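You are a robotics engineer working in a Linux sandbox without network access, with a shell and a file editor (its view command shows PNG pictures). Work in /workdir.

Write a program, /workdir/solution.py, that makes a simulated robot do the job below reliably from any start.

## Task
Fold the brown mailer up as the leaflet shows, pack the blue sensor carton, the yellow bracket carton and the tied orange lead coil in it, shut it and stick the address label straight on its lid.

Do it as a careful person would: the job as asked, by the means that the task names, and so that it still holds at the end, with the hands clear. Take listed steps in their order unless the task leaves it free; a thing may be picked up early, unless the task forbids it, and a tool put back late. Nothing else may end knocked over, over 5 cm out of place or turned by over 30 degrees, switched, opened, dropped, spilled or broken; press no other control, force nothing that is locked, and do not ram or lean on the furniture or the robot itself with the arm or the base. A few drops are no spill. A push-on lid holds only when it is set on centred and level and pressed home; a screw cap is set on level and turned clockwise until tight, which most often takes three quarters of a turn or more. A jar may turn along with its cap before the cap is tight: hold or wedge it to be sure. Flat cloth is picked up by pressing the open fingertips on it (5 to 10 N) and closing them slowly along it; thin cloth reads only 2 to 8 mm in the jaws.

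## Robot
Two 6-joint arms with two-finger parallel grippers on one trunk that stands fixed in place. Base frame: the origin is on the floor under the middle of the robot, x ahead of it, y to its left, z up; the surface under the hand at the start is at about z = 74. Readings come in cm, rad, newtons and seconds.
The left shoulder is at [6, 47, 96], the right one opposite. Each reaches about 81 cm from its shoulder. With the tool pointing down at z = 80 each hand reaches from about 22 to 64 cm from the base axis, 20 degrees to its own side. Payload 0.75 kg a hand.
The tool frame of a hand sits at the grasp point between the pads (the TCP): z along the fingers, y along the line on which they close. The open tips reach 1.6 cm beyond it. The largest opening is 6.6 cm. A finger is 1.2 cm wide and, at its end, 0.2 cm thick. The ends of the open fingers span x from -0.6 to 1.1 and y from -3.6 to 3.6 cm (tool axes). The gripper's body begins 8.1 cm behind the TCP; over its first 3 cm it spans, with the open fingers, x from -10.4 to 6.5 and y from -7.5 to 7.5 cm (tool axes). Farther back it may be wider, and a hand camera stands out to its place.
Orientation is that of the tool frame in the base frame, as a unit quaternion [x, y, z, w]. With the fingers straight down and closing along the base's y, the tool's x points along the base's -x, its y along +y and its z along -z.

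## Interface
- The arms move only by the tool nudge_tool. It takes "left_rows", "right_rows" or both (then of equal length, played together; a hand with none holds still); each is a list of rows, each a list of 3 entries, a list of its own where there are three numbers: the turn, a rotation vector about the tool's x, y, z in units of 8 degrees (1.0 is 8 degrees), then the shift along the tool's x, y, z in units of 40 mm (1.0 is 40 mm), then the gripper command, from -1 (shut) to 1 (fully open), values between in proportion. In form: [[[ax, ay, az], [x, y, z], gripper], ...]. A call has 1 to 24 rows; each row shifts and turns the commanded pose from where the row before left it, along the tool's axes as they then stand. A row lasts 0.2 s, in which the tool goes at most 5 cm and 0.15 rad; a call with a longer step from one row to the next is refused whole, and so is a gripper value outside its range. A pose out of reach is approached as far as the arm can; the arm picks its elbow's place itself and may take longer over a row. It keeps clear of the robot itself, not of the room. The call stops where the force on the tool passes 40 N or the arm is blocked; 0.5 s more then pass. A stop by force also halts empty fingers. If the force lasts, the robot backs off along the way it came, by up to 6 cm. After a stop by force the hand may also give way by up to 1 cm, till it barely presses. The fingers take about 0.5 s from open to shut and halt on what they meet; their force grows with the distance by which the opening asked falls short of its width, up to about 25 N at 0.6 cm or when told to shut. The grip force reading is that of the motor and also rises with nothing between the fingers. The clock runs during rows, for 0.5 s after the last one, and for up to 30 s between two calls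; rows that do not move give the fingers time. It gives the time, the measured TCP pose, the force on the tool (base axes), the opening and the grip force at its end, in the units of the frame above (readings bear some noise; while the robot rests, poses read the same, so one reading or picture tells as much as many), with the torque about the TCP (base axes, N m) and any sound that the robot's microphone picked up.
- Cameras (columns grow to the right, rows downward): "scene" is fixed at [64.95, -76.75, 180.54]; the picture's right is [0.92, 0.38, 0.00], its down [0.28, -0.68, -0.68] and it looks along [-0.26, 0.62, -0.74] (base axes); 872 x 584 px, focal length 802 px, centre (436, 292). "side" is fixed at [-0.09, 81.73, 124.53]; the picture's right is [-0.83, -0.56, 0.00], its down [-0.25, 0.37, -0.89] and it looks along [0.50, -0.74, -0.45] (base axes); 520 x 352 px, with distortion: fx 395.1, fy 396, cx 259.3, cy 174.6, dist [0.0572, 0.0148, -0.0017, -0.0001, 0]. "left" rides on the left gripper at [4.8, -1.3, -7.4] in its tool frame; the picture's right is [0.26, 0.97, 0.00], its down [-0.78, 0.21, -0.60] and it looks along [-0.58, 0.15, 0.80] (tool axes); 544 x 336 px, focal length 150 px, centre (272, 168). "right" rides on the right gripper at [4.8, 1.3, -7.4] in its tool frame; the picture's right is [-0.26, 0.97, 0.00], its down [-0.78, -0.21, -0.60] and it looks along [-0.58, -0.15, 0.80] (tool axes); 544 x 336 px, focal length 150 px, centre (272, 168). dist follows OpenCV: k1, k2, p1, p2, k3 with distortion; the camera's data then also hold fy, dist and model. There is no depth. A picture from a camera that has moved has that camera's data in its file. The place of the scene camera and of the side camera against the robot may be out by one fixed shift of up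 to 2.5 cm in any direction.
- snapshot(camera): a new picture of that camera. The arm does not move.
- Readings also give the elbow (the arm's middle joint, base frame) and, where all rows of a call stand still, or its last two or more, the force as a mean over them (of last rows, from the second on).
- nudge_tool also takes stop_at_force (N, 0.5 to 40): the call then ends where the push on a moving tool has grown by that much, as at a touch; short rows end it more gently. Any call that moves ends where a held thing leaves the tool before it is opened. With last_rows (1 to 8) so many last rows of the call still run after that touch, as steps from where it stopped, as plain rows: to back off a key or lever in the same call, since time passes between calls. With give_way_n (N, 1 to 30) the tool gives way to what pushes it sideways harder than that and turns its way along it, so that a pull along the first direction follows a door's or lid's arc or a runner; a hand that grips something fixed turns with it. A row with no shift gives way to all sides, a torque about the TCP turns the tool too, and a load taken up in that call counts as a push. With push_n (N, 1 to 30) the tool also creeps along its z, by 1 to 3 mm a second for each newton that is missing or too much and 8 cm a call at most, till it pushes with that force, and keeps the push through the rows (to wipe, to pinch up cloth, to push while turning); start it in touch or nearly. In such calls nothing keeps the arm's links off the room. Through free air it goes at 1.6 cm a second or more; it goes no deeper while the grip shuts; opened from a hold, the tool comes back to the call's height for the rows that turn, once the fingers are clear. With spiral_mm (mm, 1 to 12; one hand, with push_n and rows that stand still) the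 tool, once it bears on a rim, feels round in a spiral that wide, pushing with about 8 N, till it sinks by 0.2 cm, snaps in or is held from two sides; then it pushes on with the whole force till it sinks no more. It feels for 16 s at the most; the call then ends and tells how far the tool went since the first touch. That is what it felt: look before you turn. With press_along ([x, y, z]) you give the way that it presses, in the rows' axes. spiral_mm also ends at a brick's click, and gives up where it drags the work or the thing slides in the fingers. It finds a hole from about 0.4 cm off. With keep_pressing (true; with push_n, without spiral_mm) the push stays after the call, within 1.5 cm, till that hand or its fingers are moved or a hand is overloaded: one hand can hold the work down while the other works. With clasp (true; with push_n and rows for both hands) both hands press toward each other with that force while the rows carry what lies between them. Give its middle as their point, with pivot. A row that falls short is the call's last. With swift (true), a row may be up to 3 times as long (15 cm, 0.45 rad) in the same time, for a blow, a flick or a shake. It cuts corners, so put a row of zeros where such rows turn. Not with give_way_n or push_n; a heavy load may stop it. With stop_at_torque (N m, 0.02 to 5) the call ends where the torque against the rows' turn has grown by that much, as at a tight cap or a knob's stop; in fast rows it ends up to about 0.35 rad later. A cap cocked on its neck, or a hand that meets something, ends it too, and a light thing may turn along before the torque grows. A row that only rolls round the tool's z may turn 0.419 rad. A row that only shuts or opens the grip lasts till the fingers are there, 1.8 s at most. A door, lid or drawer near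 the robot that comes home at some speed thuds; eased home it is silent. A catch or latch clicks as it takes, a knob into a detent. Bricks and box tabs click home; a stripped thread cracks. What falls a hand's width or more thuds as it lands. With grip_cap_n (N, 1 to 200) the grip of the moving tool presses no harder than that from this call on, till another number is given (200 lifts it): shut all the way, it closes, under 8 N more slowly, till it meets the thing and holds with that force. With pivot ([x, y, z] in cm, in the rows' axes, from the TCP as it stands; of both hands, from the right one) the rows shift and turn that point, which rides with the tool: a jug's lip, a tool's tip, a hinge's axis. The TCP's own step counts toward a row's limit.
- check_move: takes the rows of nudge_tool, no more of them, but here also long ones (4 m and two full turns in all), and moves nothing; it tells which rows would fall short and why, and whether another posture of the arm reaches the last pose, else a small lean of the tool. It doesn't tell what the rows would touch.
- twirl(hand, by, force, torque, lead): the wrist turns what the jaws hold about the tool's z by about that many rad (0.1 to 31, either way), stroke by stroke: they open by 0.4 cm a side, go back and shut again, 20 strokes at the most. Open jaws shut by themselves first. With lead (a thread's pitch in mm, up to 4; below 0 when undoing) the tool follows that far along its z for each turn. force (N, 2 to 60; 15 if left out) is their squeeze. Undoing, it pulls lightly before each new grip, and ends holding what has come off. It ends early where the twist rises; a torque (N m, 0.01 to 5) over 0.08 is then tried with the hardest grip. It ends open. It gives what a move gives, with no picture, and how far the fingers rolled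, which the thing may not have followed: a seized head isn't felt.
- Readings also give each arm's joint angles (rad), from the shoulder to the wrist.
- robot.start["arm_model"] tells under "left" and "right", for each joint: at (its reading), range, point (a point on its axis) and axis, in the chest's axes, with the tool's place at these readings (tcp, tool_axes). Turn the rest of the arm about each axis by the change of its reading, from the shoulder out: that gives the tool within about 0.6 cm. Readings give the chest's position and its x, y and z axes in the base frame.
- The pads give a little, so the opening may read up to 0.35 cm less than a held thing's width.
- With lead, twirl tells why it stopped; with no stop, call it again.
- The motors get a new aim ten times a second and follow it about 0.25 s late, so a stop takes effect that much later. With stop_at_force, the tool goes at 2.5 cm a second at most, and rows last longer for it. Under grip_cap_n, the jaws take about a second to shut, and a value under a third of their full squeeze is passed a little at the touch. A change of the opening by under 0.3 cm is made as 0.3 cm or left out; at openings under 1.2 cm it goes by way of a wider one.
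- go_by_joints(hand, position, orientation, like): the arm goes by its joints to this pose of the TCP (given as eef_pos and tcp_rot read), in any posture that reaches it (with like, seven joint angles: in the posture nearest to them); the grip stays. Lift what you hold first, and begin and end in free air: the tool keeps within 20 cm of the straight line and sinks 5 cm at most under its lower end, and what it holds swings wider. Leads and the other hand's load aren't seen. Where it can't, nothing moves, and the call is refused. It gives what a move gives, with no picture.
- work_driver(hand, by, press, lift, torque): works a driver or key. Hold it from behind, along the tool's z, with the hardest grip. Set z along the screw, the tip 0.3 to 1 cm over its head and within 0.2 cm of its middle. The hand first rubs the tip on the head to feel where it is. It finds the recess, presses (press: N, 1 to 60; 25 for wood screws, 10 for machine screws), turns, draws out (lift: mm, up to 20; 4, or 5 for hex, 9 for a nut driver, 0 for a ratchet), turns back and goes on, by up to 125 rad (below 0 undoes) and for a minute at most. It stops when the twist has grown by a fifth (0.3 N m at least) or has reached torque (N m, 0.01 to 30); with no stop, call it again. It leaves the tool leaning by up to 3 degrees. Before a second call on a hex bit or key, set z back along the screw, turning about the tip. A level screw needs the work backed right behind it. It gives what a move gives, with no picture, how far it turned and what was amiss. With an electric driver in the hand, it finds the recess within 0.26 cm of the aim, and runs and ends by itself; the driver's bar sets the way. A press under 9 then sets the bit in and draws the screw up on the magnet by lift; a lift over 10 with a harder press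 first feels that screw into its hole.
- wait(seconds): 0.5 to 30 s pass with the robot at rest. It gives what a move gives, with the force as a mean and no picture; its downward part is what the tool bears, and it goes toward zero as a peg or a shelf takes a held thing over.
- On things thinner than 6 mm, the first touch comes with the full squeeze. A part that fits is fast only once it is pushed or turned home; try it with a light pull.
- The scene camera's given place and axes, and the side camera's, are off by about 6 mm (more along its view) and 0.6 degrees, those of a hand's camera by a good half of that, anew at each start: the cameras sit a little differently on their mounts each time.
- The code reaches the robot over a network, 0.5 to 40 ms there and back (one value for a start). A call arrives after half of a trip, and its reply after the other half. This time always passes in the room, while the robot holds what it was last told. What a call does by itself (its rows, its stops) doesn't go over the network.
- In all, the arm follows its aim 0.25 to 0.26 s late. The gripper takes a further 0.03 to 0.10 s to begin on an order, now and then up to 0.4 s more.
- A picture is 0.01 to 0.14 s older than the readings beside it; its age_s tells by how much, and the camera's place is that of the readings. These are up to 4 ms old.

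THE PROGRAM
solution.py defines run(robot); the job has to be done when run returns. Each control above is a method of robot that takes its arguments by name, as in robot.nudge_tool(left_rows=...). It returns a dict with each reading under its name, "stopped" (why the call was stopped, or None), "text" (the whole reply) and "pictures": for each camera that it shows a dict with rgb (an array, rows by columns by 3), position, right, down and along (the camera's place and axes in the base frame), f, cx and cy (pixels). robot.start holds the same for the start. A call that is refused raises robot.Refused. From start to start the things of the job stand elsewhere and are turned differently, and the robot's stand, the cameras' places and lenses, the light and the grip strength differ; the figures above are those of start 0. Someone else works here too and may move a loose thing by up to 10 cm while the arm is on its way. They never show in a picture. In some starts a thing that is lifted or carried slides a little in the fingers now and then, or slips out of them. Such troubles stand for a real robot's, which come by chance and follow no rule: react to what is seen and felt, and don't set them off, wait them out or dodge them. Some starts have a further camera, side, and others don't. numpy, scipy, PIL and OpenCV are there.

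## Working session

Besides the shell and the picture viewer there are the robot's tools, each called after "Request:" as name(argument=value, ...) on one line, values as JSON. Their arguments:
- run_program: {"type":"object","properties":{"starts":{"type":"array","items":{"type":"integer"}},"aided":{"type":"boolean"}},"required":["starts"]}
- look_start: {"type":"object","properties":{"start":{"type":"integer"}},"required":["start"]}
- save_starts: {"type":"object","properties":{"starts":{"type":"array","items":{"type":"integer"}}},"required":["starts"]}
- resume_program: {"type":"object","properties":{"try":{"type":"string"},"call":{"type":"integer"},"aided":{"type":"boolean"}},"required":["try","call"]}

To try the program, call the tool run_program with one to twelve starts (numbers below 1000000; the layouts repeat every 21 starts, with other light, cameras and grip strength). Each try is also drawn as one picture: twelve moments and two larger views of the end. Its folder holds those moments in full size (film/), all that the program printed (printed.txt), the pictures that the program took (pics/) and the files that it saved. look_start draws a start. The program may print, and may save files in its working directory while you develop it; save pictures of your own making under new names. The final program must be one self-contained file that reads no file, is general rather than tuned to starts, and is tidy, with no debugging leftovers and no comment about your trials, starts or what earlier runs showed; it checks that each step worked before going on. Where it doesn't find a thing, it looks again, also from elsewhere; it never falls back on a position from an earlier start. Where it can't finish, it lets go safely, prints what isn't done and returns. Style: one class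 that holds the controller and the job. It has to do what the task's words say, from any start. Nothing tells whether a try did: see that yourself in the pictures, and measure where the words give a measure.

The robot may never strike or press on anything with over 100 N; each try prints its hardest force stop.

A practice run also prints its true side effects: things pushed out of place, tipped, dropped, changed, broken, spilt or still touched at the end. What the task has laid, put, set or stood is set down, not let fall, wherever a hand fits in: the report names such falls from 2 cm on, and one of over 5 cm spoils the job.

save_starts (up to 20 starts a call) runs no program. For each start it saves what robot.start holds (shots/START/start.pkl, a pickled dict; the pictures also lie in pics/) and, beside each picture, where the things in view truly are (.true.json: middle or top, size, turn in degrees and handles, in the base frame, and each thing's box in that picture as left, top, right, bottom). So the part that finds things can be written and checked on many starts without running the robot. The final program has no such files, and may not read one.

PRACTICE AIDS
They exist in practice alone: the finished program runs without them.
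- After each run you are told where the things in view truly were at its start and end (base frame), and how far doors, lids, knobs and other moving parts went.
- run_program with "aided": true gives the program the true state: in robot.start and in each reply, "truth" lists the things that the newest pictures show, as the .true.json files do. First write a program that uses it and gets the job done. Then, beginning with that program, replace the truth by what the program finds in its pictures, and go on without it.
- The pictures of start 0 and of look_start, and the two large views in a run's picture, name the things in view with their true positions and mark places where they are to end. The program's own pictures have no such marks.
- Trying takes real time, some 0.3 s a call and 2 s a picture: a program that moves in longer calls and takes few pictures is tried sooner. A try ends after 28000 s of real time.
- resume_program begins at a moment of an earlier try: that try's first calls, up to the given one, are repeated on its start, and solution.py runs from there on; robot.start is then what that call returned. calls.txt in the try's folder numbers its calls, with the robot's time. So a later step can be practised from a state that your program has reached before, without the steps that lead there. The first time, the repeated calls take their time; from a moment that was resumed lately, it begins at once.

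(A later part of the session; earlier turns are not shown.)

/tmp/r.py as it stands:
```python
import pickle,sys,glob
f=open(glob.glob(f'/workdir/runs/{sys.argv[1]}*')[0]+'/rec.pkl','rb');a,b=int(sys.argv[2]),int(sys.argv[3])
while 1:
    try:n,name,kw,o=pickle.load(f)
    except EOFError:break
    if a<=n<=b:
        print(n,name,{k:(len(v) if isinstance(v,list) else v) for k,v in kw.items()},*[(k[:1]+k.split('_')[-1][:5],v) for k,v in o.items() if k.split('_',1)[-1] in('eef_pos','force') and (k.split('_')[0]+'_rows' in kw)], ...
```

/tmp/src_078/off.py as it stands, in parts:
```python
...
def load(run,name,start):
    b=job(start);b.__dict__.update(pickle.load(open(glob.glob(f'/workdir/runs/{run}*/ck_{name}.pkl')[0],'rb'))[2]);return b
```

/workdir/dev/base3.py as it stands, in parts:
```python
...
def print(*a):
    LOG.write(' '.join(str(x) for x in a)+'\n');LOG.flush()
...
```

```bash
cd /workdir; ./L 200 078_start1 '## 10' | head -60; ./L 200 078_start3 '## 8' | head -90
```

```text
/workdir/runs/078_start1
## 10 crease the tuck
 look pic75 l ok 309 0.50 [ 39.8 3.5 -89.6] err [-0.3 -0.7 -0.6] front=90 back=90 fearL=90 bearL=90(90) outerL=90(90) ridgeL=80(82) innerL=99(97) fearR=90 bearR=90 outerR=90(90) ridgeR=80(80) innerR=9
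 look pic76 r ok 340 0.50 [ 39.9 3.6 -89.5] err [-0.2 -0.6 -0.5] front=90 back=90 fearL=90 bearL=90(90) outerL=90(90) ridgeL=80(82) innerL=99(97) fearR=90 bearR=90 outerR=90(90) ridgeR=80(80) innerR=9
 345 t=636 tuck l tip [-1.3 5.9 19.8] err [-0.2 0.1 -0.1] F [4. 4. 1.] gap 0.2 29.6
 347 t=644 cranked l tip [-1. 2.9 17.1] err [-0. 0.1 -0.1] F [-1. -1. 8.] gap 0.2 30.1
 #348 pic77 TRUE [40.3, 4.2] -89.0 tilt 1 lid=3 tuck=82
== ck s11 351 t=650
## 11 shut the lid
 353 t=656 wings l tip [-11.2 6. 13.9] err [0. 0.2 0. ] F [-2. -3. 0.] gap 0.2 30.5
 353 t=656 wings r tip [11.1 5.8 11.8] err [-0.1 0.1 0.2] F [-1. -0. -0.] gap 0.2 30.3
 #355 pic78 square TRUE [40.1, 4.4] -89.0 tuck=32 wingL=92 wingR=92
 356 t=665 lowered l tip [-8. -1.7 8.7] err [0. 0.7 0.2] F [ 1. -0. 3.] gap 0.2 30.0
 356 t=665 lowered r tip [ 7.5 -0.2 7.4] err [-0.5 0.5 0.3] F [ 0. -2. 3.] gap 0.2 29.6
 look pic79 r ok 333 0.50 [ 40.9 4.5 -89.3] err [-0.3 0. -1.3] front=90(90) back=90 lid=50(48) tuck=33(34) fearL=90(90) bearL=90(90) outerL=90(90) ridgeL=80(82) innerL=99(97) wingL=90(92) fearR=90 bea
== ck lowered 359 t=672
 363 t=678 pinned r tip [7.4 1.4 5.9] err [-0.1 0. -0.1] F [ 2. -2. 19.] gap 5.18 0.1
 #366 pic82 TRUE [41.6, 5.2] -87.0 wingL=93 wingR=95
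 look pic83 l ok 300 0.50 [ 41.4 4.7 -87.8] err [-0.2 -0.5 -0.8] front=90(90) back=90(91) lid=51(49) tuck=35(36) fearL=90 bearL=90 outerL=90 ridgeL=80 innerL=99 wingL=90(88) fearR=90 bearR=90(90) oute
== ck wings 369 t=685
 372 t=696 wedge l tip [-0.9 -4.3 6. ] err [ 0.1 -0.3 0.2] F [ 2. -1. 4.] gap 3.92 1.6
 #373 pic84 TRUE [41.6, 5.2] -87.0 lid=70 tuck=113 wingL=88 wingR=97
== ck entered 373 t=696
 374 t=699 down l tip [-1.2 -1.2 7.1] err [-0.3 0.7 0.8] F [-3. -0. 17.] gap 6.08 0.5
 #375 pic85 down TRUE [41.7, 5.2] -87.0 lid=80 tuck=98 wingL=89 wingR=106
 look pic86 l ok 432 0.50 [ 41.3 4.6 -88.7] err [-0.2 -0.3 -0.7] front=90 back=90 lid=83 tuck=90 fearL=90 bearL=89(90) outerL=90(90) ridgeL=80(82) innerL=99(97) wingL=90(89) fearR=90 bearR=90(90) oute
 look pic87 r ok 453 0.50 [ 41.2 4.5 -88.8] err [-0.3 -0.4 -0.8] front=90 back=90 lid=82 tuck=90 fearL=90 bearL=89(90) outerL=90(90) ridgeL=80(82) innerL=99(97) wingL=90(89) fearR=90 bearR=90(90) oute
 #383 pic90 TRUE [41.5, 4.9] -88.0 wingL=89 wingR=107
 385 t=714 pressed l tip [ 0.3 -2.8 7.5] err [0.3 0.6 1.2] F [-1. 0. 18.] gap 0.0 23.1
 look pic91 r ok 440 0.50 [ 41.2 4.5 -88.9] err [-0.3 -0.3 -0.9] front=90(90) back=90 lid=82(81) tuck=90(97) fearL=90(90) bearL=89(90) outerL=90(90) ridgeL=80(82) innerL=99(97) wingL=90(89) fearR=90 b
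== ck lowered 388 t=716
 391 t=722 pinned r tip [7. 1.2 6.6] err [-0.1 0. -0.2] F [ 1. -0. 15.] gap 5.04 0.1
 #392 pic92 TRUE [41.5, 4.9] -89.0 lid=81 tuck=97 wingL=89 wingR=108
 look pic93 l ok 408 0.50 [ 41.5 4.7 -88.9] err [ 0. -0.2 0.1] front=90(90) back=90(91) lid=83(81) tuck=89(97) fearL=90 bearL=89 outerL=90 ridgeL=80(82) innerL=99 wingL=90 fearR=90 bearR=89(90) outerR
== ck wings 394 t=726
 397 t=737 wedge l tip [-0.8 -4.7 5.1] err [ 0.2 -0.6 -0.7] F [-0. -2. -4.] gap 3.89 0.5
 #398 pic94 TRUE [42.5, 4.6] -92.0 lid=83 tuck=96 wingL=89 wingR=116
== ck entered 398 t=737
 399 t=740 down l tip [-0.9 -1.6 5.8] err [-0.1 0.4 0.5] F [-4. -1. 13.] gap 5.99 0.6
 #400 pic95 down TRUE [42.4, 4.4] -92.0 lid=90 tuck=89 wingL=89 wingR=132
 look pic96 l BAD 66 0.75 [ 42.2 3.7 -88.4] err [-1.5 11.6 2.6] front=90(89) back=90(91) lid=17(79) tuck=85(98) fearL=90 bearL=89 outerL=90 ridgeL=80 innerL=99 wingL=90(88) fearR=90 bearR=89(90) outer
 look pic97 r BAD 110 1.00 [ 43.5 -3.5 -98.6] err [-0.2 4.4 -7.6] front=90(89) back=90(91) lid=85(79) tuck=49(98) fearL=90 bearL=89 outerL=90 ridgeL=80 innerL=99 wingL=90 fearR=90(90) bearR=89(90) out
 #408 pic100 TRUE [43.7, -7.9] -91.0 tilt 25 lid=79 tuck=98 wingR=89
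 410 t=755 pressed l tip [-0.4 -3.3 5.5] err [-0.4 0.1 -0.7] F [-0. -0. 1.] gap 0.0 21.6
 look pic101 l BAD 86 0.50 [ 44.6 1.7 -103.8] err [ 0.6 9.6 -12.8] front=90(89) back=90(90) lid=89(79) tuck=89(98) fearL=90 bearL=89 outerL=90 ridgeL=80 innerL=99 wingL=90 fearR=90(90) bearR=89(90) ou
== ck s12 413 t=760
## 12 stick the label on
 label [ 40.81 -35.56 82.03] 13.2 0.01
 415 label found [[[41.4, -35.2, 81.5], -76.0, 0, [81.5, 81.6]]] F [-2. 3. -0.] gap 6.55 err [ 0.1 0. -0. ]
 label [ 40.53 -35.15 81.91] 13.1 0.03
 420 label pinched [[[41.4, -35.2, 81.5], -76.0, 0, [81.5, 81.6]]] F [-1. 2. 2.] gap 0.0 err [-0.4 0.2 0.1]
== ck label 421 t=785
 look pic104 l BAD 0 9.00 [ 33.9 5.7 -99. ] err [ -10.2 25.7 -104. ] front=90 back=90(90) lid=91(65) tuck=89 fearL=90 bearL=89(90) outerL=90(90) ridgeL=80(83) innerL=99(97) wingL=90(88) fearR=90 bearR
 label [42.68 1.62 83.68] 3.3 0.05
 425 label hover [[[42.9, 2.1, 83.7], -88.0, 31, [81.7, 85.7]]] F [ 2. -1. 1.] gap 0.0 err [-0.1 0. -0.1]
arm [-1. -6.52 3.19] 7.256024685118803 [ 0. -1.02 -2.19]
 426 label touch [[[42.9, 2.1, 83.7], -88.0, 31, [81.7, 85.7]]] F [ 8. -2. 2.] gap 0.0 err [ 0.2 0.2 -0.1]
unreachable 1 {'p': array([ 1.3 , -3.03, 7.12]), 'rows': 2} 0.5 [ 1.34 1.18 0.76 -1.16 1.44 0.22]
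EXC 1658:experiment 1535:stick_label 1166:lay_label 340:move 267:trace raise RuntimeError(f'the {NAME[hand]} hand cannot reach where it has to') RuntimeError: the right hand cannot reach where it has 
end t=799 calls 426
/workdir/runs/078_start3
## 8 lock the right wall
 296 t=518 front pinch l tip [-5. -5.8 2.9] err [-0. 0. -0.] F [ 0. 0. 15.] gap 0.18 33.1
 look pic63 r ok 296 0.50 [ 39.1 11.4 -89.6] err [ 0.5 0. -0.6] front=89(90) back=89(88) fearL=90(90) bearL=90(90) outerL=89(90) ridgeL=80(81) innerL=99(98) fearR=84 bearR=89
 #304 pic64 under TRUE [38.3, 11.4] -89.0 tilt 10 front=90 back=88 fearL=90 bearL=90 outerL=90 ridgeL=81 innerL=98
 #308 pic65 rolled TRUE [38.9, 11.7] -88.0 front=90 fearL=90 outerL=90 ridgeL=81 innerL=98 fearR=91 bearR=90 outerR=90 ridgeR=99 innerR=49
 309 t=540 squeezed r tip [8.9 0.5 2. ] err [ 0.2 -0.2 0.1] F [14. -5. 8.] gap 0.86 33.4
 #310 pic66 TRUE [39.1, 11.9] -86.0 front=90 fearL=90 outerL=90 ridgeL=81 innerL=98 fearR=90 bearR=90 outerR=90 ridgeR=71 innerR=110
 311 t=542 drawn r tip [9.7 0.7 1.5] err [0.4 0.1 0.5] F [-11. -4. 10.] gap 1.66 6.0
 #312 pic67 TRUE [39.0, 11.5] -89.0 front=90 fearL=90 outerL=90 ridgeL=81 innerL=98 fearR=90 bearR=90 outerR=90 ridgeR=80 innerR=101
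 SOUND 313 ['click, click']
 look pic69 l ok 422 0.50 [ 39.5 2.7 -89.3] err [ 0.3 -0.2 -0.3] front=89 back=89 fearL=90(90) bearL=90(90) outerL=89(90) ridgeL=80(81) innerL=99(98) fearR=90 bearR=90 outerR=90(90) ridgeR=80(80) inne
 look pic69 r ok 342 0.50 [ 39.6 2.7 -89.1] err [ 0.4 -0.2 -0.1] front=89 back=89 fearL=90(90) bearL=90(90) outerL=89(90) ridgeL=80(81) innerL=99(98) fearR=90 bearR=90 outerR=90(90) ridgeR=80(80) inne
== ck s9 323 t=561
## 9 pack the goods
 goods 328 pic 70 blue s [39.6 45.4] [0.33] err [ 1.6 -0.1] 6 z 74.9 tilt 0 loc [-42.8 -0.9]
 goods 331 pic 71 blue s [36.8 44. ] [0.1] err [ 0.5 -0.6] 0 z 74.9 tilt 0 loc [-41.9 -2.7]
 goods 334 pic 72 blue s [36.9 44. ] [0.08] err [ 0.6 -0.6] -2 z 74.9 tilt 0 loc [-41.9 -2.7]
!!! stopped in row 4 (left hand): the force on the tool passed its limit at 48 N (the readings are from after the stop)
 337 t=582 gripped l tip [-41.3 -2. 1.6] err [ 0.1 -0. -0.3] F [-2. -1. 3.] gap 3.47 33.1
 look pic73 l BAD 16 3.75 [ 39.5 -1. -95.4] err [-0.5 3.1 -8.4] front=89(90) back=89(89) fearL=90(90) bearL=90(90) outerL=89(90) ridgeL=80(81) innerL=99(98) fearR=90 bearR=90 outerR=90 ridgeR=80 inner
 340 t=589 lower l tip [-3.5 0.9 6.4] err [0.4 0.3 1.3] F [-4. -4. 21.] gap 3.47 32.6
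 341 t=590 lower l tip [-3.1 1.2 6.4] err [0.7 0.5 2.8] F [-12. -11. 35.] gap 3.47 32.6
!!! stopped in row 3 (left hand): the force on the tool passed its limit at 45 N (the readings are from after the stop)
 342 t=591 lower l tip [-2.7 1.6 6.4] err [0. 0. 0.] F [1. 1. 3.] gap 3.47 33.0
 343 t=595 set down l tip [-3.1 1.7 6.2] err [2.5 1.6 5. ] F [ 4. -0. 35.] gap 3.47 32.6
 #344 pic74 TRUE [41.0, -5.4] -87.0 tilt 4 front=90 back=89 fearL=90 bearL=90 outerL=90 ridgeL=81 innerL=98
 goods 344 pic 74 blue s [36.9 44. ] [0.08] err [-4.2 37.6] 62 z 79.4 tilt 9 loc [-3.6 1.6]
!!! stopped in row 3 (left hand): the force on the tool passed its limit at 44 N (the readings are from after the stop)
 goods 347 pic 75 blue s [41.6 5.9] [0.1] err [ 0.3 -0.5] -1 z 74.9 tilt 0 loc [-3.6 1.8]
 goods 350 pic 76 yellow [32.8 47.7] [0.07] err [ 0.7 -0.5] -2 z 74.9 tilt 0 loc [-45.6 -6.8]
 353 t=608 gripped l tip [-44.2 -6.4 0.3] err [ 0.2 0. -0.2] F [ 0. 2. -0.] gap 3.49 33.0
 look pic77 l BAD 14 4.25 [ 41.3 -1.8 -92.1] err [ 0.3 4.7 -6.1] front=89(90) back=89(89) fearL=90(90) bearL=90(90) outerL=89(90) ridgeL=80(81) innerL=99(98) fearR=90 bearR=90 outerR=90 ridgeR=80 inne
 357 t=616 lower l tip [0.9 1.2 6.4] err [0.1 0.6 1.6] F [-6. -6. 20.] gap 3.49 32.7
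 358 t=617 lower l tip [1.5 1.7 6.4] err [0.6 1. 3.1] F [-5. -5. 30.] gap 3.49 32.6
!!! stopped in row 3 (left hand): the force on the tool passed its limit at 40 N (the readings are from after the stop)
 359 t=618 lower l tip [1.7 2.1 6.4] err [0. 0. 0.] F [-1. -0. 1.] gap 3.49 32.7
 360 t=622 set down l tip [0.6 2.1 6.2] err [1.8 2.2 5.3] F [ 0. 2. 33.] gap 3.49 32.5
 #361 pic78 TRUE [41.9, -7.5] -87.0 tilt 10 front=90 back=90 fearL=90 bearL=90 outerL=90 ridgeL=94 innerL=86
 goods 361 pic 78 yellow [32.8 47.7] [0.07] err [-9.5 45. ] 65 z 80.9 tilt 7 loc [0.1 2.7]
 goods 364 pic 79 yellow [42.5 1.6] [0.49] err [-0.5 -1.5] -4 z 77.6 tilt 90 loc [-0.3 3.4]
 goods 367 pic 80 orange [54.5 47.7] [0.15] err [ 0.7 -0.8] -30 z 74.8 tilt 0 loc [-45.5 14.9]
 370 t=638 gripped l tip [-46.3 14.6 0.1] err [ 0.2 -0.1 -0.4] F [ 0. 3. -0.] gap 1.31 33.7
 look pic81 l BAD 12 1.50 [ 41.2 -2.5 -84.5] err [-0.3 2. -2.5] front=89(89) back=89(89) fearL=90(90) bearL=90(90) outerL=89(90) ridgeL=80(92) innerL=99(87) fearR=90 bearR=90 outerR=90 ridgeR=80 inner
 374 t=647 lower l tip [ 2.5 -0. 5. ] err [-0.4 0.5 0.2] F [1. 1. 2.] gap 1.31 32.7
 375 t=648 lower l tip [2.5 0. 3.3] err [-0.3 0.6 0. ] F [-1. 0. 1.] gap 1.31 32.7
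 376 t=649 lower l tip [ 2.4 -0.1 1.1] err [-0.5 0.5 0. ] F [-1. 0. 2.] gap 1.3 33.3
 377 t=650 set down l tip [ 3. -0.4 1. ] err [-0.2 0.5 0.2] F [-6. -3. 2.] gap 1.3 33.2
 #378 pic82 TRUE [41.0, -4.4] -83.0 front=89 back=89 fearL=90 bearL=90 outerL=90 ridgeL=92 innerL=87 innerR=99
 goods 378 pic 82 orange [54.5 47.7] [0.15] err [15.6 49.4] -1 z 75.6 tilt 3 loc [ 4.4 -0.8]
 goods 381 pic 83 orange [38.8 -2.5] [0.17] err [ 0. -0.7] 0 z 75.1 tilt 0 loc [ 4.5 -0.9]
== ck s10 384 t=666
## 10 crease the tuck
 look pic84 l ok 273 0.50 [ 40.8 -4.2 -85.5] err [ 0.1 0.2 -0.5] front=89(89) back=89 fearL=90 bearL=90 outerL=89 ridgeL=80 innerL=99 fearR=90(90) bearR=90(90) outerR=90(90) ridgeR=80(80) innerR=99(99
 look pic85 r ok 363 0.50 [ 41. -4.4 -85.2] err [ 0.3 -0. -0.2] front=89(89) back=89 fearL=90 bearL=90 outerL=90 ridgeL=80 innerL=99 fearR=90(90) bearR=90(90) outerR=90(90) ridgeR=80(80) innerR=99(99)
unreachable -1 {'gap': 4.5, 'p': array([-1. , 5.71, 25.92]), 'R': array([[-0.94, 0. , 0.34],
 [-0. , 1. , -0. ],
 [-0.34, -0. , -0.94]])} 0.9230769230769231 [-0.75 0.77 0.63 -0.29 1.48 0.51]
EXC 1658:experiment 1497:fold_tuck 940:crease_tuck 340:move 267:trace raise RuntimeError(f'the {NAME[hand]} hand cannot reach where it has to') RuntimeError: the left hand cannot reach where it has to
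end t=670 calls 387
```

```bash
cd /workdir; for s in 1 2 3 4 5 6 7; do ./L 150 078_start$s '## 7' | sed -n '1,/## 9/p' | grep -E 'runs|TRUE|squeezed|drawn|SOUND|ridge ' | sed -E 's/ (front|back|fear.|bear.)=[0-9-]+//g'; done
```

```text
/workdir/runs/078_start1
 #238 pic50 under TRUE [43.3, 4.5] -89.0 tilt 10 outerR=3
 #242 pic51 rolled TRUE [43.6, 4.3] -90.0 outerL=90 ridgeL=98 innerL=61
 243 t=466 squeezed l tip [-8.7 0.3 1.4] err [-0. -0.4 -0.5] F [-1. -3. -0.] gap 0.9 14.1
 #244 pic52 TRUE [43.5, 4.5] -89.0 outerL=90 ridgeL=69 innerL=111
 245 t=469 drawn l tip [-9.3 0.2 1.4] err [-0.2 -0.1 0.4] F [19. -4. 11.] gap 1.85 9.7
 #246 pic53 TRUE [43.4, 4.6] -89.0 outerL=90 ridgeL=79 innerL=101
 SOUND 247 ['click, click']
 #265 pic57 under TRUE [39.8, 12.3] -89.0 tilt 9 outerL=90 ridgeL=82 innerL=97
 #269 pic58 rolled TRUE [40.0, 12.5] -88.0 outerL=90 ridgeL=82 innerL=97 outerR=90 ridgeR=99 innerR=53
 270 t=509 squeezed r tip [8.4 0.5 2.2] err [-0.3 -0.2 0.2] F [ 8. -4. 6.] gap 0.87 14.6
 #271 pic59 TRUE [40.0, 12.5] -88.0 outerL=90 ridgeL=82 innerL=97 outerR=90 ridgeR=70 innerR=110
 SOUND 272 ['click, click']
 272 t=512 drawn r tip [9. 0.7 1.4] err [0.3 0.1 0.5] F [-12. -4. 9.] gap 1.6 7.1
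 #273 pic60 TRUE [40.0, 12.2] -89.0 outerL=90 ridgeL=82 innerL=97 outerR=90 ridgeR=80 innerR=100
/workdir/runs/078_start2
 #239 pic50 under TRUE [43.3, 3.8] -89.0 tilt 10 outerR=3
 #243 pic51 rolled TRUE [43.6, 3.6] -90.0 outerL=90 ridgeL=98 innerL=61
 244 t=461 squeezed l tip [-8.4 0.2 1.8] err [ 0.3 -0.5 -0.1] F [-3. -4. 4.] gap 0.9 13.9
 #245 pic52 TRUE [43.4, 3.8] -89.0 outerL=90 ridgeL=69 innerL=111
 SOUND 246 ['click, click']
 246 t=464 drawn l tip [-8.8 0.2 1.4] err [-0.1 0. 0.5] F [15. -5. 9.] gap 1.8 7.8
 #247 pic53 TRUE [43.3, 3.9] -88.0 outerL=90 ridgeL=80 innerL=100
 #266 pic57 under TRUE [39.0, 11.8] -89.0 tilt 9 outerL=90 ridgeL=81 innerL=98
 #270 pic58 rolled TRUE [39.3, 12.2] -88.0 outerL=90 ridgeL=81 innerL=98 outerR=90 ridgeR=99 innerR=55
 271 t=506 squeezed r tip [8.5 0.7 2. ] err [-0.2 -0. 0.1] F [ 7. -4. 4.] gap 0.88 21.5
 #272 pic59 TRUE [39.2, 12.0] -89.0 outerL=90 ridgeL=81 innerL=98 outerR=90 ridgeR=72 innerR=109
 SOUND 273 ['click, click']
 273 t=508 drawn r tip [9.4 1. 1.3] err [0.5 0.3 0.3] F [-14. -3. 7.] gap 1.74 5.5
 #274 pic60 TRUE [39.1, 11.6] -90.0 outerL=90 ridgeL=81 innerL=98 outerR=90 ridgeR=80 innerR=100
/workdir/runs/078_start3
 #273 pic56 under TRUE [41.8, 4.3] -89.0 tilt 9 outerR=3
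 #277 pic57 rolled TRUE [42.3, 4.2] -90.0 outerL=90 ridgeL=99 innerL=58
 278 t=490 squeezed l tip [-8.7 -0. 1.3] err [ 0. -0.7 -0.6] F [-3. -3. -1.] gap 0.9 13.4
 #279 pic58 TRUE [42.1, 4.4] -89.0 tilt 1 outerL=90 ridgeL=70 innerL=110
 280 t=492 drawn l tip [-9.2 -0.4 1.2] err [-0.2 -0.4 0.3] F [19. -4. 8.] gap 1.66 9.5
 #281 pic59 TRUE [41.9, 4.6] -88.0 outerL=90 ridgeL=73 innerL=107
 SOUND 284 ['click, click']
 284 t=499 drawn l tip [-9.4 -0. 1.5] err [-0.1 -0.2 0.5] F [17. -8. 11.] gap 1.73 8.5
 #285 pic60 TRUE [41.8, 4.7] -88.0 outerL=90 ridgeL=80 innerL=100
 #304 pic64 under TRUE [38.3, 11.4] -89.0 tilt 10 outerL=90 ridgeL=81 innerL=98
 #308 pic65 rolled TRUE [38.9, 11.7] -88.0 outerL=90 ridgeL=81 innerL=98 outerR=90 ridgeR=99 innerR=49
 309 t=540 squeezed r tip [8.9 0.5 2. ] err [ 0.2 -0.2 0.1] F [14. -5. 8.] gap 0.86 33.4
 #310 pic66 TRUE [39.1, 11.9] -86.0 outerL=90 ridgeL=81 innerL=98 outerR=90 ridgeR=71 innerR=110
 311 t=542 drawn r tip [9.7 0.7 1.5] err [0.4 0.1 0.5] F [-11. -4. 10.] gap 1.66 6.0
 #312 pic67 TRUE [39.0, 11.5] -89.0 outerL=90 ridgeL=81 innerL=98 outerR=90 ridgeR=80 innerR=101
 SOUND 313 ['click, click']
/workdir/runs/078_start4
 #241 pic50 under TRUE [43.0, 3.2] -90.0 tilt 10 outerR=3
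 #245 pic51 rolled TRUE [43.4, 2.9] -92.0 outerL=90 ridgeL=99 innerL=59
 246 t=465 squeezed l tip [-8.6 1. 2. ] err [0.1 0.2 0. ] F [-4. -2. 4.] gap 0.85 32.9
 #247 pic52 TRUE [43.3, 3.0] -91.0 outerL=90 ridgeL=70 innerL=110
 SOUND 248 ['click, click']
 248 t=468 drawn l tip [-9.3 1.2 1.6] err [-0.3 0.3 0.6] F [14. -6. 10.] gap 1.73 7.2
 #249 pic53 TRUE [43.3, 3.3] -91.0 outerL=90 ridgeL=80 innerL=100
 #268 pic57 under TRUE [39.6, 11.1] -90.0 tilt 9 outerL=90 ridgeL=81 innerL=99
 #272 pic58 rolled TRUE [39.7, 11.4] -89.0 outerL=90 ridgeL=81 innerL=99 outerR=90 ridgeR=99 innerR=54
 273 t=510 squeezed r tip [8.3 0.6 2.5] err [-0.4 -0.2 0.6] F [ 8. -3. 7.] gap 0.88 21.1
 #274 pic59 TRUE [39.7, 11.4] -89.0 outerL=90 ridgeL=81 innerL=99 outerR=90 ridgeR=74 innerR=106
 SOUND 275 ['click, click']
 275 t=513 drawn r tip [8.9 0.8 1.8] err [0.2 0.2 0.8] F [-13. -5. 9.] gap 1.56 6.2
 #276 pic60 TRUE [39.7, 11.1] -90.0 outerL=90 ridgeL=81 innerL=99 outerR=90 ridgeR=80 innerR=100
/workdir/runs/078_start5
 #226 pic47 under TRUE [44.1, 3.1] -90.0 tilt 9 outerR=3
 #230 pic48 rolled TRUE [44.3, 2.9] -91.0 outerL=90 ridgeL=99 innerL=58
 231 t=437 squeezed l tip [-8.5 0.8 2. ] err [0.2 0.1 0.1] F [-3. -5. 3.] gap 0.87 11.1
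 #232 pic49 TRUE [44.3, 2.9] -91.0 outerL=90 ridgeL=69 innerL=111
 SOUND 233 ['click, click']
 233 t=439 drawn l tip [-9.2 1.1 1.5] err [-0.4 0.3 0.6] F [14. -5. 8.] gap 1.77 7.3
 #234 pic50 TRUE [44.3, 3.1] -90.0 outerL=90 ridgeL=80 innerL=100
 #253 pic54 under TRUE [40.3, 10.1] -90.0 tilt 10 outerL=90 ridgeL=80 innerL=99
 #257 pic55 rolled TRUE [40.5, 10.6] -89.0 outerL=90 ridgeL=80 innerL=99 outerR=90 ridgeR=99 innerR=52
 258 t=480 squeezed r tip [8.6 0.6 2.2] err [-0.1 -0.1 0.2] F [ 4. -3. 5.] gap 0.87 21.9
 #259 pic56 TRUE [40.5, 10.6] -88.0 outerL=90 ridgeL=80 innerL=99 outerR=90 ridgeR=70 innerR=110
 SOUND 260 ['click, click']
 260 t=483 drawn r tip [9.3 0.6 1.5] err [0.3 0. 0.5] F [-10. -5. 8.] gap 1.8 6.7
 #261 pic57 TRUE [40.4, 10.4] -90.0 outerL=90 ridgeL=80 innerL=99 outerR=90 ridgeR=80 innerR=100
/workdir/runs/078_start6
 #243 pic50 under TRUE [43.0, 4.1] -89.0 tilt 9 outerR=3
 #247 pic51 rolled TRUE [43.1, 3.9] -90.0 outerL=90 ridgeL=99 innerL=58
 248 t=467 squeezed l tip [-8.5 0.9 1.9] err [ 0.2 0.1 -0. ] F [-4. -2. -1.] gap 0.9 16.3
 #249 pic52 TRUE [43.1, 4.0] -90.0 outerL=90 ridgeL=69 innerL=111
 SOUND 250 ['click, click']
 250 t=469 drawn l tip [-9. 1.2 1.5] err [-0.2 0.3 0.5] F [13. -8. 9.] gap 1.83 6.9
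 #251 pic53 TRUE [43.1, 4.0] -90.0 outerL=90 ridgeL=80 innerL=100
 #270 pic57 under TRUE [40.2, 11.2] -89.0 tilt 9 outerL=90 ridgeL=81 innerL=98
 #274 pic58 rolled TRUE [40.3, 11.6] -88.0 outerL=90 ridgeL=81 innerL=98 outerR=90 ridgeR=99 innerR=60
 275 t=510 squeezed r tip [8.4 0.4 1.9] err [-0.3 -0.3 -0. ] F [ 8. -4. 2.] gap 0.9 16.7
 #276 pic59 TRUE [40.2, 11.4] -89.0 outerL=90 ridgeL=81 innerL=98 outerR=90 ridgeR=72 innerR=108
 SOUND 277 ['click, click']
 277 t=513 drawn r tip [9.3 0.4 1.4] err [0.6 0.1 0.4] F [-13. -4. 8.] gap 1.74 5.8
 #278 pic60 TRUE [40.0, 10.9] -91.0 outerL=90 ridgeL=81 innerL=98 outerR=90 ridgeR=80 innerR=100
/workdir/runs/078_start7
 #241 pic50 under TRUE [43.3, 3.4] -90.0 tilt 10 outerR=3
 #245 pic51 rolled TRUE [43.5, 3.2] -91.0 outerL=89 ridgeL=98 innerL=62
 246 t=464 squeezed l tip [-8.3 0.7 1.8] err [ 0.4 0. -0.1] F [-2. -3. -1.] gap 0.88 15.9
 #247 pic52 TRUE [43.4, 3.4] -90.0 outerL=90 ridgeL=69 innerL=111
 248 t=466 drawn l tip [-8.7 1. 1.3] err [-0.1 0.3 0.3] F [15. -6. 9.] gap 1.63 8.1
 #249 pic53 TRUE [43.4, 3.5] -90.0 outerL=90 ridgeL=80 innerL=100
 SOUND 250 ['click, click']
 #268 pic57 under TRUE [40.5, 11.0] -90.0 tilt 9 outerL=90 ridgeL=80 innerL=99
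 #272 pic58 rolled TRUE [40.5, 11.4] -88.0 outerL=90 ridgeL=80 innerL=99 outerR=90 ridgeR=99 innerR=55
 273 t=507 squeezed r tip [8.5 0.6 1.9] err [-0.2 -0.1 0. ] F [ 9. -5. 4.] gap 0.88 20.6
 #274 pic59 TRUE [40.4, 11.3] -88.0 outerL=90 ridgeL=80 innerL=99 outerR=90 ridgeR=70 innerR=110
 SOUND 275 ['click, click']
 275 t=510 drawn r tip [9.1 0.6 1.3] err [0.3 0.1 0.4] F [-15. -4. 8.] gap 1.56 6.8
 #276 pic60 TRUE [40.4, 11.1] -89.0 outerL=90 ridgeL=80 innerL=99 outerR=90 ridgeR=80 innerR=100
```

```bash
cd /workdir; ./L 150 078_start3 '## 0' | sed -n '1,/## 3/p' | grep -v 'look pic' | head -60; ls runs/078_start3; cat runs/078_start3/printed.txt; python3 /tmp/r.py 078_start3 321 339 | cut -c1-200
```

```text
/workdir/runs/078_start3
## 0 find the blank and the goods
blank [ 0.84 41. -1. ] 40.0
bench 18.5 62.5
 goods 22 pic 13 blue s [44.6 39.4] [0.08] err [ 0.8 -0.3] 1 z 74.9 tilt 0 loc [26.1 31.8]
 goods 22 pic 13 yellow [27. 31.1] [0.08] err [ 0.6 -0.3] 3 z 74.9 tilt 0 loc [ 7.1 35.2]
 goods 22 pic 13 orange [46.4 25.6] [0.08] err [ 0.6 -0.4] -71 z 74.8 tilt 0 loc [19.7 19.5]
== ck s1 22 t=25
## 1 move the goods aside
 goods 25 pic 14 blue s [44.5 39.3] [0.1] err [ 0.7 -0.4] -1 z 74.9 tilt 0 loc [26.1 31.8]
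 28 t=37 gripped l tip [26.5 30.9 0.5] err [ 0.1 -0.3 -0. ] F [-1. 1. 2.] gap 3.47 32.4
 30 t=42 lower l tip [31.4 38. 4.3] err [-0.1 -0.1 -0.2] F [ 2. -3. -3.] gap 3.47 32.7
 31 t=43 lower l tip [31.5 38. 3.1] err [ 0. -0.1 0.1] F [1. 0. 1.] gap 3.47 33.0
 32 t=44 lower l tip [31.4 38. 0.9] err [-0.1 -0.1 0.1] F [ 0. -0. 1.] gap 3.47 32.6
 33 t=45 set down l tip [31.4 38. 0.6] err [-0.1 -0.1 0.1] F [-1. 1. 2.] gap 3.47 32.9
 #34 pic15 TRUE [41.2, -1.1] 37.0 
 goods 34 pic 15 blue s [44.5 39.3] [0.1] err [ 0.6 -9.2] 89 z 75.0 tilt 0 loc [31.3 38.9]
 goods 37 pic 16 blue s [44.6 47.9] [0.13] err [ 0.7 -0.6] -1 z 74.9 tilt 0 loc [31.3 38.9]
 goods 41 pic 17 yellow [26.9 31.2] [0.07] err [ 0.5 -0.2] -3 z 74.9 tilt 0 loc [ 7.1 35.2]
 44 t=60 gripped l tip [ 8.1 34.6 0.5] err [-0.2 0. -0. ] F [-0. 0. 3.] gap 3.5 32.6
 47 t=68 lower l tip [21.2 44.1 4.7] err [-0.2 -0.2 0.2] F [ 1. -2. -2.] gap 3.49 33.1
 48 t=69 lower l tip [21.2 44.1 3. ] err [-0.1 -0.2 0. ] F [ 1. -1. 0.] gap 3.49 33.1
 49 t=70 lower l tip [21.2 44.2 0.8] err [-0.1 -0.1 -0. ] F [ 1. -0. 1.] gap 3.49 32.4
 50 t=71 set down l tip [21.3 44.1 0.5] err [-0.1 -0.2 0. ] F [-0. 0. 2.] gap 3.49 32.6
 #51 pic18 TRUE [41.2, -1.1] 37.0 
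 goods 51 pic 18 yellow [26.9 31.2] [0.07] err [ -5.4 -16.7] -54 z 74.9 tilt 0 loc [21.5 45.2]
 goods 54 pic 19 yellow [32.9 47.6] [0.09] err [ 0.6 -0.4] -1 z 74.9 tilt 0 loc [21.6 45.3]
 goods 58 pic 20 orange [46. 25.5] [0.11] err [ 0.2 -0.5] -71 z 74.8 tilt 0 loc [19.7 19.5]
 61 t=89 gripped l tip [21.5 18.3 0.5] err [-0. -0.1 -0. ] F [ 2. -3. 0.] gap 1.25 31.0
 64 t=99 lower l tip [38.5 33.8 4.4] err [ 0. -0.1 -0.1] F [ 4. -3. -2.] gap 1.25 31.3
 65 t=100 lower l tip [38.4 33.8 2.9] err [-0. -0.2 -0.1] F [-1. -0. 2.] gap 1.25 30.8
 66 t=101 lower l tip [38.6 33.6 0.9] err [ 0.1 -0.3 0.1] F [1. 0. 0.] gap 1.25 30.6
 67 t=102 set down l tip [38.5 33.7 0.5] err [ 0.1 -0.4 0. ] F [ 1. -1. 0.] gap 1.25 30.7
 #68 pic21 TRUE [41.2, -1.1] 37.0 
 goods 68 pic 21 orange [46. 25.5] [0.11] err [ -7.9 -22.9] -30 z 75.1 tilt 1 loc [39.4 32.9]
 goods 71 pic 22 orange [54.6 47.8] [0.1] err [ 0.8 -0.7] -30 z 74.8 tilt 0 loc [39.3 33.1]
== ck s2 71 t=105
## 2 lay the blank square
!!! stopped in row 22 (left hand): the force on the tool passed its limit at 40 N (the readings are from after the stop)
 83 t=124 dragged l tip [21.6 20.7 0.1] err [0. 0. 0.] F [ 2. -6. 1.] gap 0.0 0.2
 83 t=124 dragged r tip [-12.5 10.1 -0.1] err [0. 0. 0.] F [4. 4. 2.] gap 0.0 25.9
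blank [ 0.7 30. 8. ] 16.0
 99 t=145 dragged l tip [18.3 0.2 0.4] err [ 1. 1. -0.] F [-3. 10. 14.] gap 0.0 26.0
 99 t=145 dragged r tip [-5.4 -5.1 -0.2] err [ 0.1 -0.6 -0.1] F [-1. -8. 8.] gap 0.0 25.8
 112 t=162 dragged l tip [-3.3 16.6 0.4] err [ 0.1 0.5 -0. ] F [-6. -2. 7.] gap 0.0 25.7
 112 t=162 dragged r tip [ -1.3 -10.2 -0.1] err [-0.4 -0.3 -0.1] F [3. 5. 2.] gap 0.0 25.2
 125 t=177 dragged l tip [-18.7 5.6 0.4] err [-0.3 0.5 0. ] F [-1. -6. 6.] gap 0.0 23.5
 125 t=177 dragged r tip [18.2 -3.6 -0.1] err [0.2 0. 0. ] F [-0. 5. 6.] gap 0.0 25.2
== ck s3 129 t=180
## 3 raise the back wall
calls.txt
ck_s1.pkl
ck_s10.pkl
ck_s2.pkl
ck_s3.pkl
ck_s4.pkl
ck_s5.pkl
ck_s6.pkl
ck_s7.pkl
ck_s8.pkl
ck_s9.pkl
film
film.png
fit
log.txt
pics
printed.txt
rec.pkl
solution.py
321 nudge_tool {'left_rows': 14, 'right_rows': 14} ('lpos', [38.82, 22.46, 89.27]) ('lforce', [1.1, -0.2, 0.8]) ('rpos', [38.73, -16.96, 88.89]) ('rforce', [-3.5, -2.1, 0.1]) None []
322 snapshot {'camera': 'left'} None []
323 snapshot {'camera': 'right'} None []
324 nudge_tool {'right_rows': 4} ('rpos', [34.07, -21.64, 95.92]) ('rforce', [1.4, 0.7, -1.6]) None []
325 nudge_tool {'left_rows': 24} ('lpos', [40.51, 44.25, 84.81]) ('lforce', [-2.2, 0.9, 0.0]) None []
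326 nudge_tool {'left_rows': 4} ('lpos', [43.9, 48.09, 84.52]) ('lforce', [-2.8, 0.4, -0.6]) None []
327 nudge_tool {'left_rows': 5} ('lpos', [44.15, 48.21, 80.54]) ('lforce', [1.7, 0.5, 0.8]) None []
328 snapshot {'camera': 'left'} None []
329 nudge_tool {'left_rows': 7} ('lpos', [39.02, 45.7, 84.69]) ('lforce', [-2.4, -0.1, -0.2]) None []
330 nudge_tool {'left_rows': 5} ('lpos', [39.25, 45.74, 80.79]) ('lforce', [0.6, -0.3, 1.5]) None []
331 snapshot {'camera': 'left'} None []
332 nudge_tool {'left_rows': 6} ('lpos', [36.12, 44.56, 84.75]) ('lforce', [3.6, -0.3, -1.2]) None []
333 nudge_tool {'left_rows': 5} ('lpos', [36.22, 44.57, 80.62]) ('lforce', [1.0, 0.4, 1.5]) None []
334 snapshot {'camera': 'left'} None []
335 nudge_tool {'left_rows': 3} ('lpos', [36.07, 44.78, 78.5]) ('lforce', [1.0, -1.1, 2.2]) None []
336 nudge_tool {'left_rows': 4} ('lpos', [36.18, 44.81, 77.42]) ('lforce', [-0.4, 0.0, 4.1]) stopped in row 4 (left hand): the force on the tool passed its limit at 48 N (the readings []
337 nudge_tool {'left_rows': 7} ('lpos', [36.18, 44.72, 77.16]) ('lforce', [-1.0, 1.9, 3.2]) None []
338 nudge_tool {'left_rows': 22} ('lpos', [39.7, 7.48, 83.14]) ('lforce', [-3.8, 4.9, 0.0]) None []
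339 snapshot {'camera': 'left'} None []
```

View /workdir/runs/078_start3/film.png

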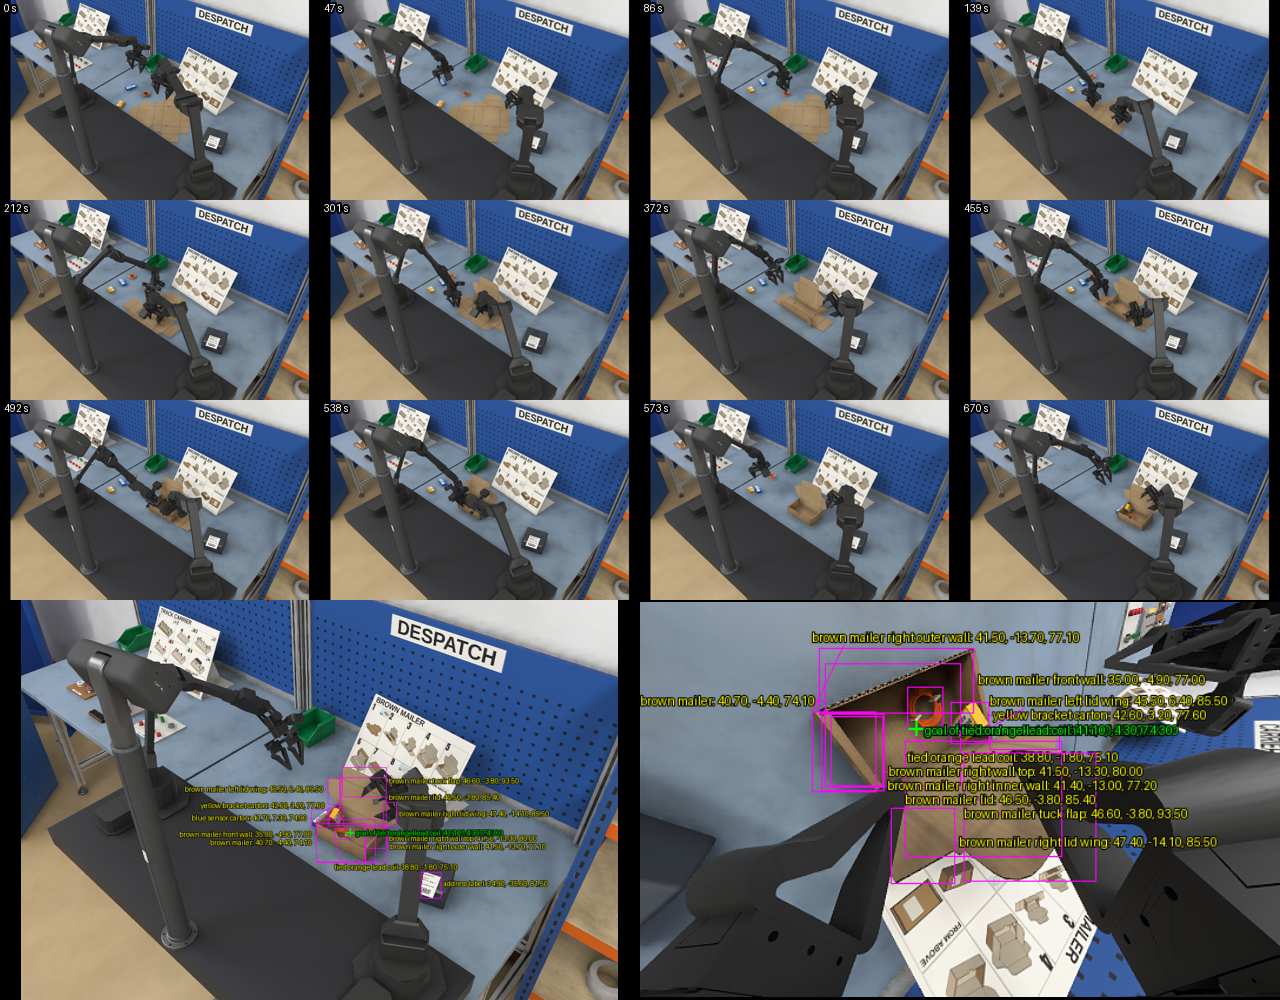

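```bash
cd /workdir; cat > /tmp/tr.py <<'E'
import sys,pickle,glob
d=glob.glob(f'/workdir/runs/{sys.argv[1]}*')[0];f=open(d+'/rec.pkl','rb');a,b=int(sys.argv[2]),int(sys.argv[3]);names=sys.argv[4:] or ['brown mailer','blue sensor carton','yellow bracket carton','tied orange lead coil']
while True:
    try:n,k,kw,o=pickle.load(f)
    except EOFError:break
    if a<=n<=b and o.get('truth'):
        print(n,k,kw.get('camera',''),'t=%.1f'%o.get('time',0),[(t['name'][:6],t['centre'],t['yaw'],t['tilt']) for t in o['truth'] if t['name'] in names])
E
python3 /tmp/tr.py 078_start3 320 345; ls runs/078_start3/film; sed -n '322,342p' runs/078_start3/calls.txt | cut -c1-150
```

```text
320 nudge_tool  t=557.3 [('brown ', [39.2, 2.9, 74.1], -89.0, 0), ('blue s', [43.9, 48.5, 74.9], -109.0, 0), ('yellow', [32.3, 48.0, 74.9], 73.0, 0), ('tied o', [53.8, 48.5, 74.8], 120.0, 0)]
321 nudge_tool  t=560.6 [('brown ', [39.2, 2.9, 74.1], -89.0, 0), ('blue s', [43.9, 48.5, 74.9], -109.0, 0), ('yellow', [32.3, 48.0, 74.9], 73.0, 0), ('tied o', [53.8, 48.5, 74.8], 120.0, 0)]
322 snapshot left t=0.0 [('brown ', [39.2, 2.9, 74.1], -89.0, 0), ('blue s', [43.9, 48.5, 74.9], -109.0, 0), ('yellow', [32.3, 48.0, 74.9], 73.0, 0), ('tied o', [53.8, 48.5, 74.8], 120.0, 0)]
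323 snapshot right t=0.0 [('brown ', [39.2, 2.9, 74.1], -89.0, 0), ('blue s', [43.9, 48.5, 74.9], -109.0, 0), ('yellow', [32.3, 48.0, 74.9], 73.0, 0), ('tied o', [53.8, 48.5, 74.8], 120.0, 0)]
324 nudge_tool  t=562.5 [('brown ', [39.2, 2.9, 74.1], -89.0, 0), ('blue s', [43.9, 48.5, 74.9], -109.0, 0), ('yellow', [32.3, 48.0, 74.9], 73.0, 0), ('tied o', [53.8, 48.5, 74.8], 120.0, 0)]
325 nudge_tool  t=567.8 [('brown ', [39.2, 2.9, 74.1], -89.0, 0), ('blue s', [43.9, 48.5, 74.9], -109.0, 0), ('yellow', [32.3, 48.0, 74.9], 73.0, 0), ('tied o', [53.8, 48.5, 74.8], 120.0, 0)]
326 nudge_tool  t=569.1 [('brown ', [39.2, 2.9, 74.1], -89.0, 0), ('blue s', [43.9, 48.5, 74.9], -109.0, 0), ('yellow', [32.3, 48.0, 74.9], 73.0, 0), ('tied o', [53.8, 48.5, 74.8], 120.0, 0)]
327 nudge_tool  t=570.7 [('brown ', [39.2, 2.9, 74.1], -89.0, 0), ('blue s', [38.0, 45.5, 74.9], -110.0, 0), ('yellow', [32.3, 48.0, 74.9], 73.0, 0), ('tied o', [53.8, 48.5, 74.8], 120.0, 0)]
328 snapshot left t=0.0 [('brown ', [39.2, 2.9, 74.1], -89.0, 0), ('blue s', [38.0, 45.5, 74.9], -110.0, 0), ('yellow', [32.3, 48.0, 74.9], 73.0, 0), ('tied o', [53.8, 48.5, 74.8], 120.0, 0)]
329 nudge_tool  t=572.6 [('brown ', [39.2, 2.9, 74.1], -89.0, 0), ('blue s', [36.3, 44.6, 74.9], -114.0, 0), ('yellow', [32.3, 48.0, 74.9], 73.0, 0), ('tied o', [53.8, 48.5, 74.8], 120.0, 0)]
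330 nudge_tool  t=574.1 [('brown ', [39.2, 2.9, 74.1], -89.0, 0), ('blue s', [36.3, 44.6, 74.9], -114.0, 0), ('yellow', [32.3, 48.0, 74.9], 73.0, 0), ('tied o', [53.8, 48.5, 74.8], 120.0, 0)]
331 snapshot left t=0.0 [('brown ', [39.2, 2.9, 74.1], -89.0, 0), ('blue s', [36.3, 44.6, 74.9], -114.0, 0), ('yellow', [32.3, 48.0, 74.9], 73.0, 0), ('tied o', [53.8, 48.5, 74.8], 120.0, 0)]
332 nudge_tool  t=575.9 [('brown ', [39.2, 2.9, 74.1], -89.0, 0), ('blue s', [36.3, 44.6, 74.9], -114.0, 0), ('yellow', [32.3, 48.0, 74.9], 73.0, 0), ('tied o', [53.8, 48.5, 74.8], 120.0, 0)]
333 nudge_tool  t=577.4 [('brown ', [39.2, 2.9, 74.1], -89.0, 0), ('blue s', [36.3, 44.6, 74.9], -114.0, 0), ('yellow', [32.3, 48.0, 74.9], 73.0, 0), ('tied o', [53.8, 48.5, 74.8], 120.0, 0)]
334 snapshot left t=0.0 [('brown ', [39.2, 2.9, 74.1], -89.0, 0), ('blue s', [36.3, 44.6, 74.9], -114.0, 0), ('yellow', [32.3, 48.0, 74.9], 73.0, 0), ('tied o', [53.8, 48.5, 74.8], 120.0, 0)]
335 nudge_tool  t=578.6 [('brown ', [39.2, 2.9, 74.1], -89.0, 0), ('blue s', [36.3, 44.6, 74.9], -114.0, 0), ('yellow', [32.3, 48.0, 74.9], 73.0, 0), ('tied o', [53.8, 48.5, 74.8], 120.0, 0)]
336 nudge_tool  t=580.1 [('brown ', [39.2, 2.9, 74.1], -89.0, 0), ('blue s', [36.3, 44.6, 74.9], -114.0, 0), ('yellow', [32.4, 48.0, 74.9], 72.0, 0), ('tied o', [53.8, 48.5, 74.8], 120.0, 0)]
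337 nudge_tool  t=582.5 [('brown ', [39.2, 2.9, 74.1], -89.0, 0), ('blue s', [36.4, 44.6, 74.9], -114.0, 0), ('yellow', [32.1, 48.2, 74.9], 68.0, 0), ('tied o', [53.8, 48.5, 74.8], 120.0, 0)]
338 nudge_tool  t=587.5 [('brown ', [40.0, -4.1, 74.1], -87.0, 0), ('blue s', [39.7, 7.1, 80.9], -177.0, 12), ('yellow', [32.1, 48.2, 74.9], 68.0, 0), ('tied o', [53.8, 48.5, 74.8], 120.0, 0)]
339 snapshot left t=0.0 [('brown ', [40.0, -4.1, 74.1], -87.0, 0), ('blue s', [39.7, 7.1, 80.9], -177.0, 12), ('yellow', [32.1, 48.2, 74.9], 68.0, 0), ('tied o', [53.8, 48.5, 74.8], 120.0, 0)]
340 nudge_tool  t=589.1 [('brown ', [40.3, -4.5, 74.1], -87.0, 0), ('blue s', [40.3, 6.8, 79.7], -177.0, 12), ('yellow', [32.1, 48.2, 74.9], 68.0, 0), ('tied o', [53.8, 48.5, 74.8], 120.0, 0)]
341 nudge_tool  t=590.0 [('brown ', [40.5, -4.9, 74.1], -87.0, 0), ('blue s', [40.5, 6.5, 79.7], -177.0, 11), ('yellow', [32.1, 48.2, 74.9], 68.0, 0), ('tied o', [53.8, 48.5, 74.8], 120.0, 0)]
342 nudge_tool  t=591.0 [('brown ', [41.0, -5.4, 74.2], -87.0, 0), ('blue s', [41.0, 6.1, 79.7], -177.0, 10), ('yellow', [32.1, 48.2, 74.9], 68.0, 0), ('tied o', [53.8, 48.5, 74.8], 120.0, 0)]
343 nudge_tool  t=594.7 [('brown ', [41.0, -5.4, 74.7], -87.0, 4), ('blue s', [41.1, 6.4, 79.4], -178.0, 9), ('yellow', [32.1, 48.2, 74.9], 68.0, 0), ('tied o', [53.8, 48.5, 74.8], 120.0, 0)]
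344 snapshot left t=0.0 [('brown ', [41.0, -5.4, 74.7], -87.0, 4), ('blue s', [41.1, 6.4, 79.4], -178.0, 9), ('yellow', [32.1, 48.2, 74.9], 68.0, 0), ('tied o', [53.8, 48.5, 74.8], 120.0, 0)]
345 nudge_tool  t=595.8 [('brown ', [41.0, -5.4, 74.6], -87.0, 3), ('blue s', [41.1, 6.3, 79.5], -178.0, 9), ('yellow', [32.1, 48.2, 74.9], 68.0, 0), ('tied o', [53.8, 48.5, 74.8], 120.0, 0)]
00_0s.png
01_47s.png
02_86s.png
03_139s.png
04_212s.png
05_301s.png
06_372s.png
07_455s.png
08_492s.png
09_538s.png
10_573s.png
11_670s.png
322 560.6 s snapshot
323 560.6 s snapshot
324 562.5 s nudge_tool
325 567.8 s nudge_tool
326 569.1 s nudge_tool
327 570.7 s nudge_tool
328 570.7 s snapshot
329 572.6 s nudge_tool
330 574.1 s nudge_tool
331 574.1 s snapshot
332 575.9 s nudge_tool
333 577.4 s nudge_tool
334 577.4 s snapshot
335 578.6 s nudge_tool
336 580.1 s nudge_tool
337 582.5 s nudge_tool
338 587.5 s nudge_tool
339 587.5 s snapshot
340 589.1 s nudge_tool
341 590.0 s nudge_tool
342 591.0 s nudge_tool
```

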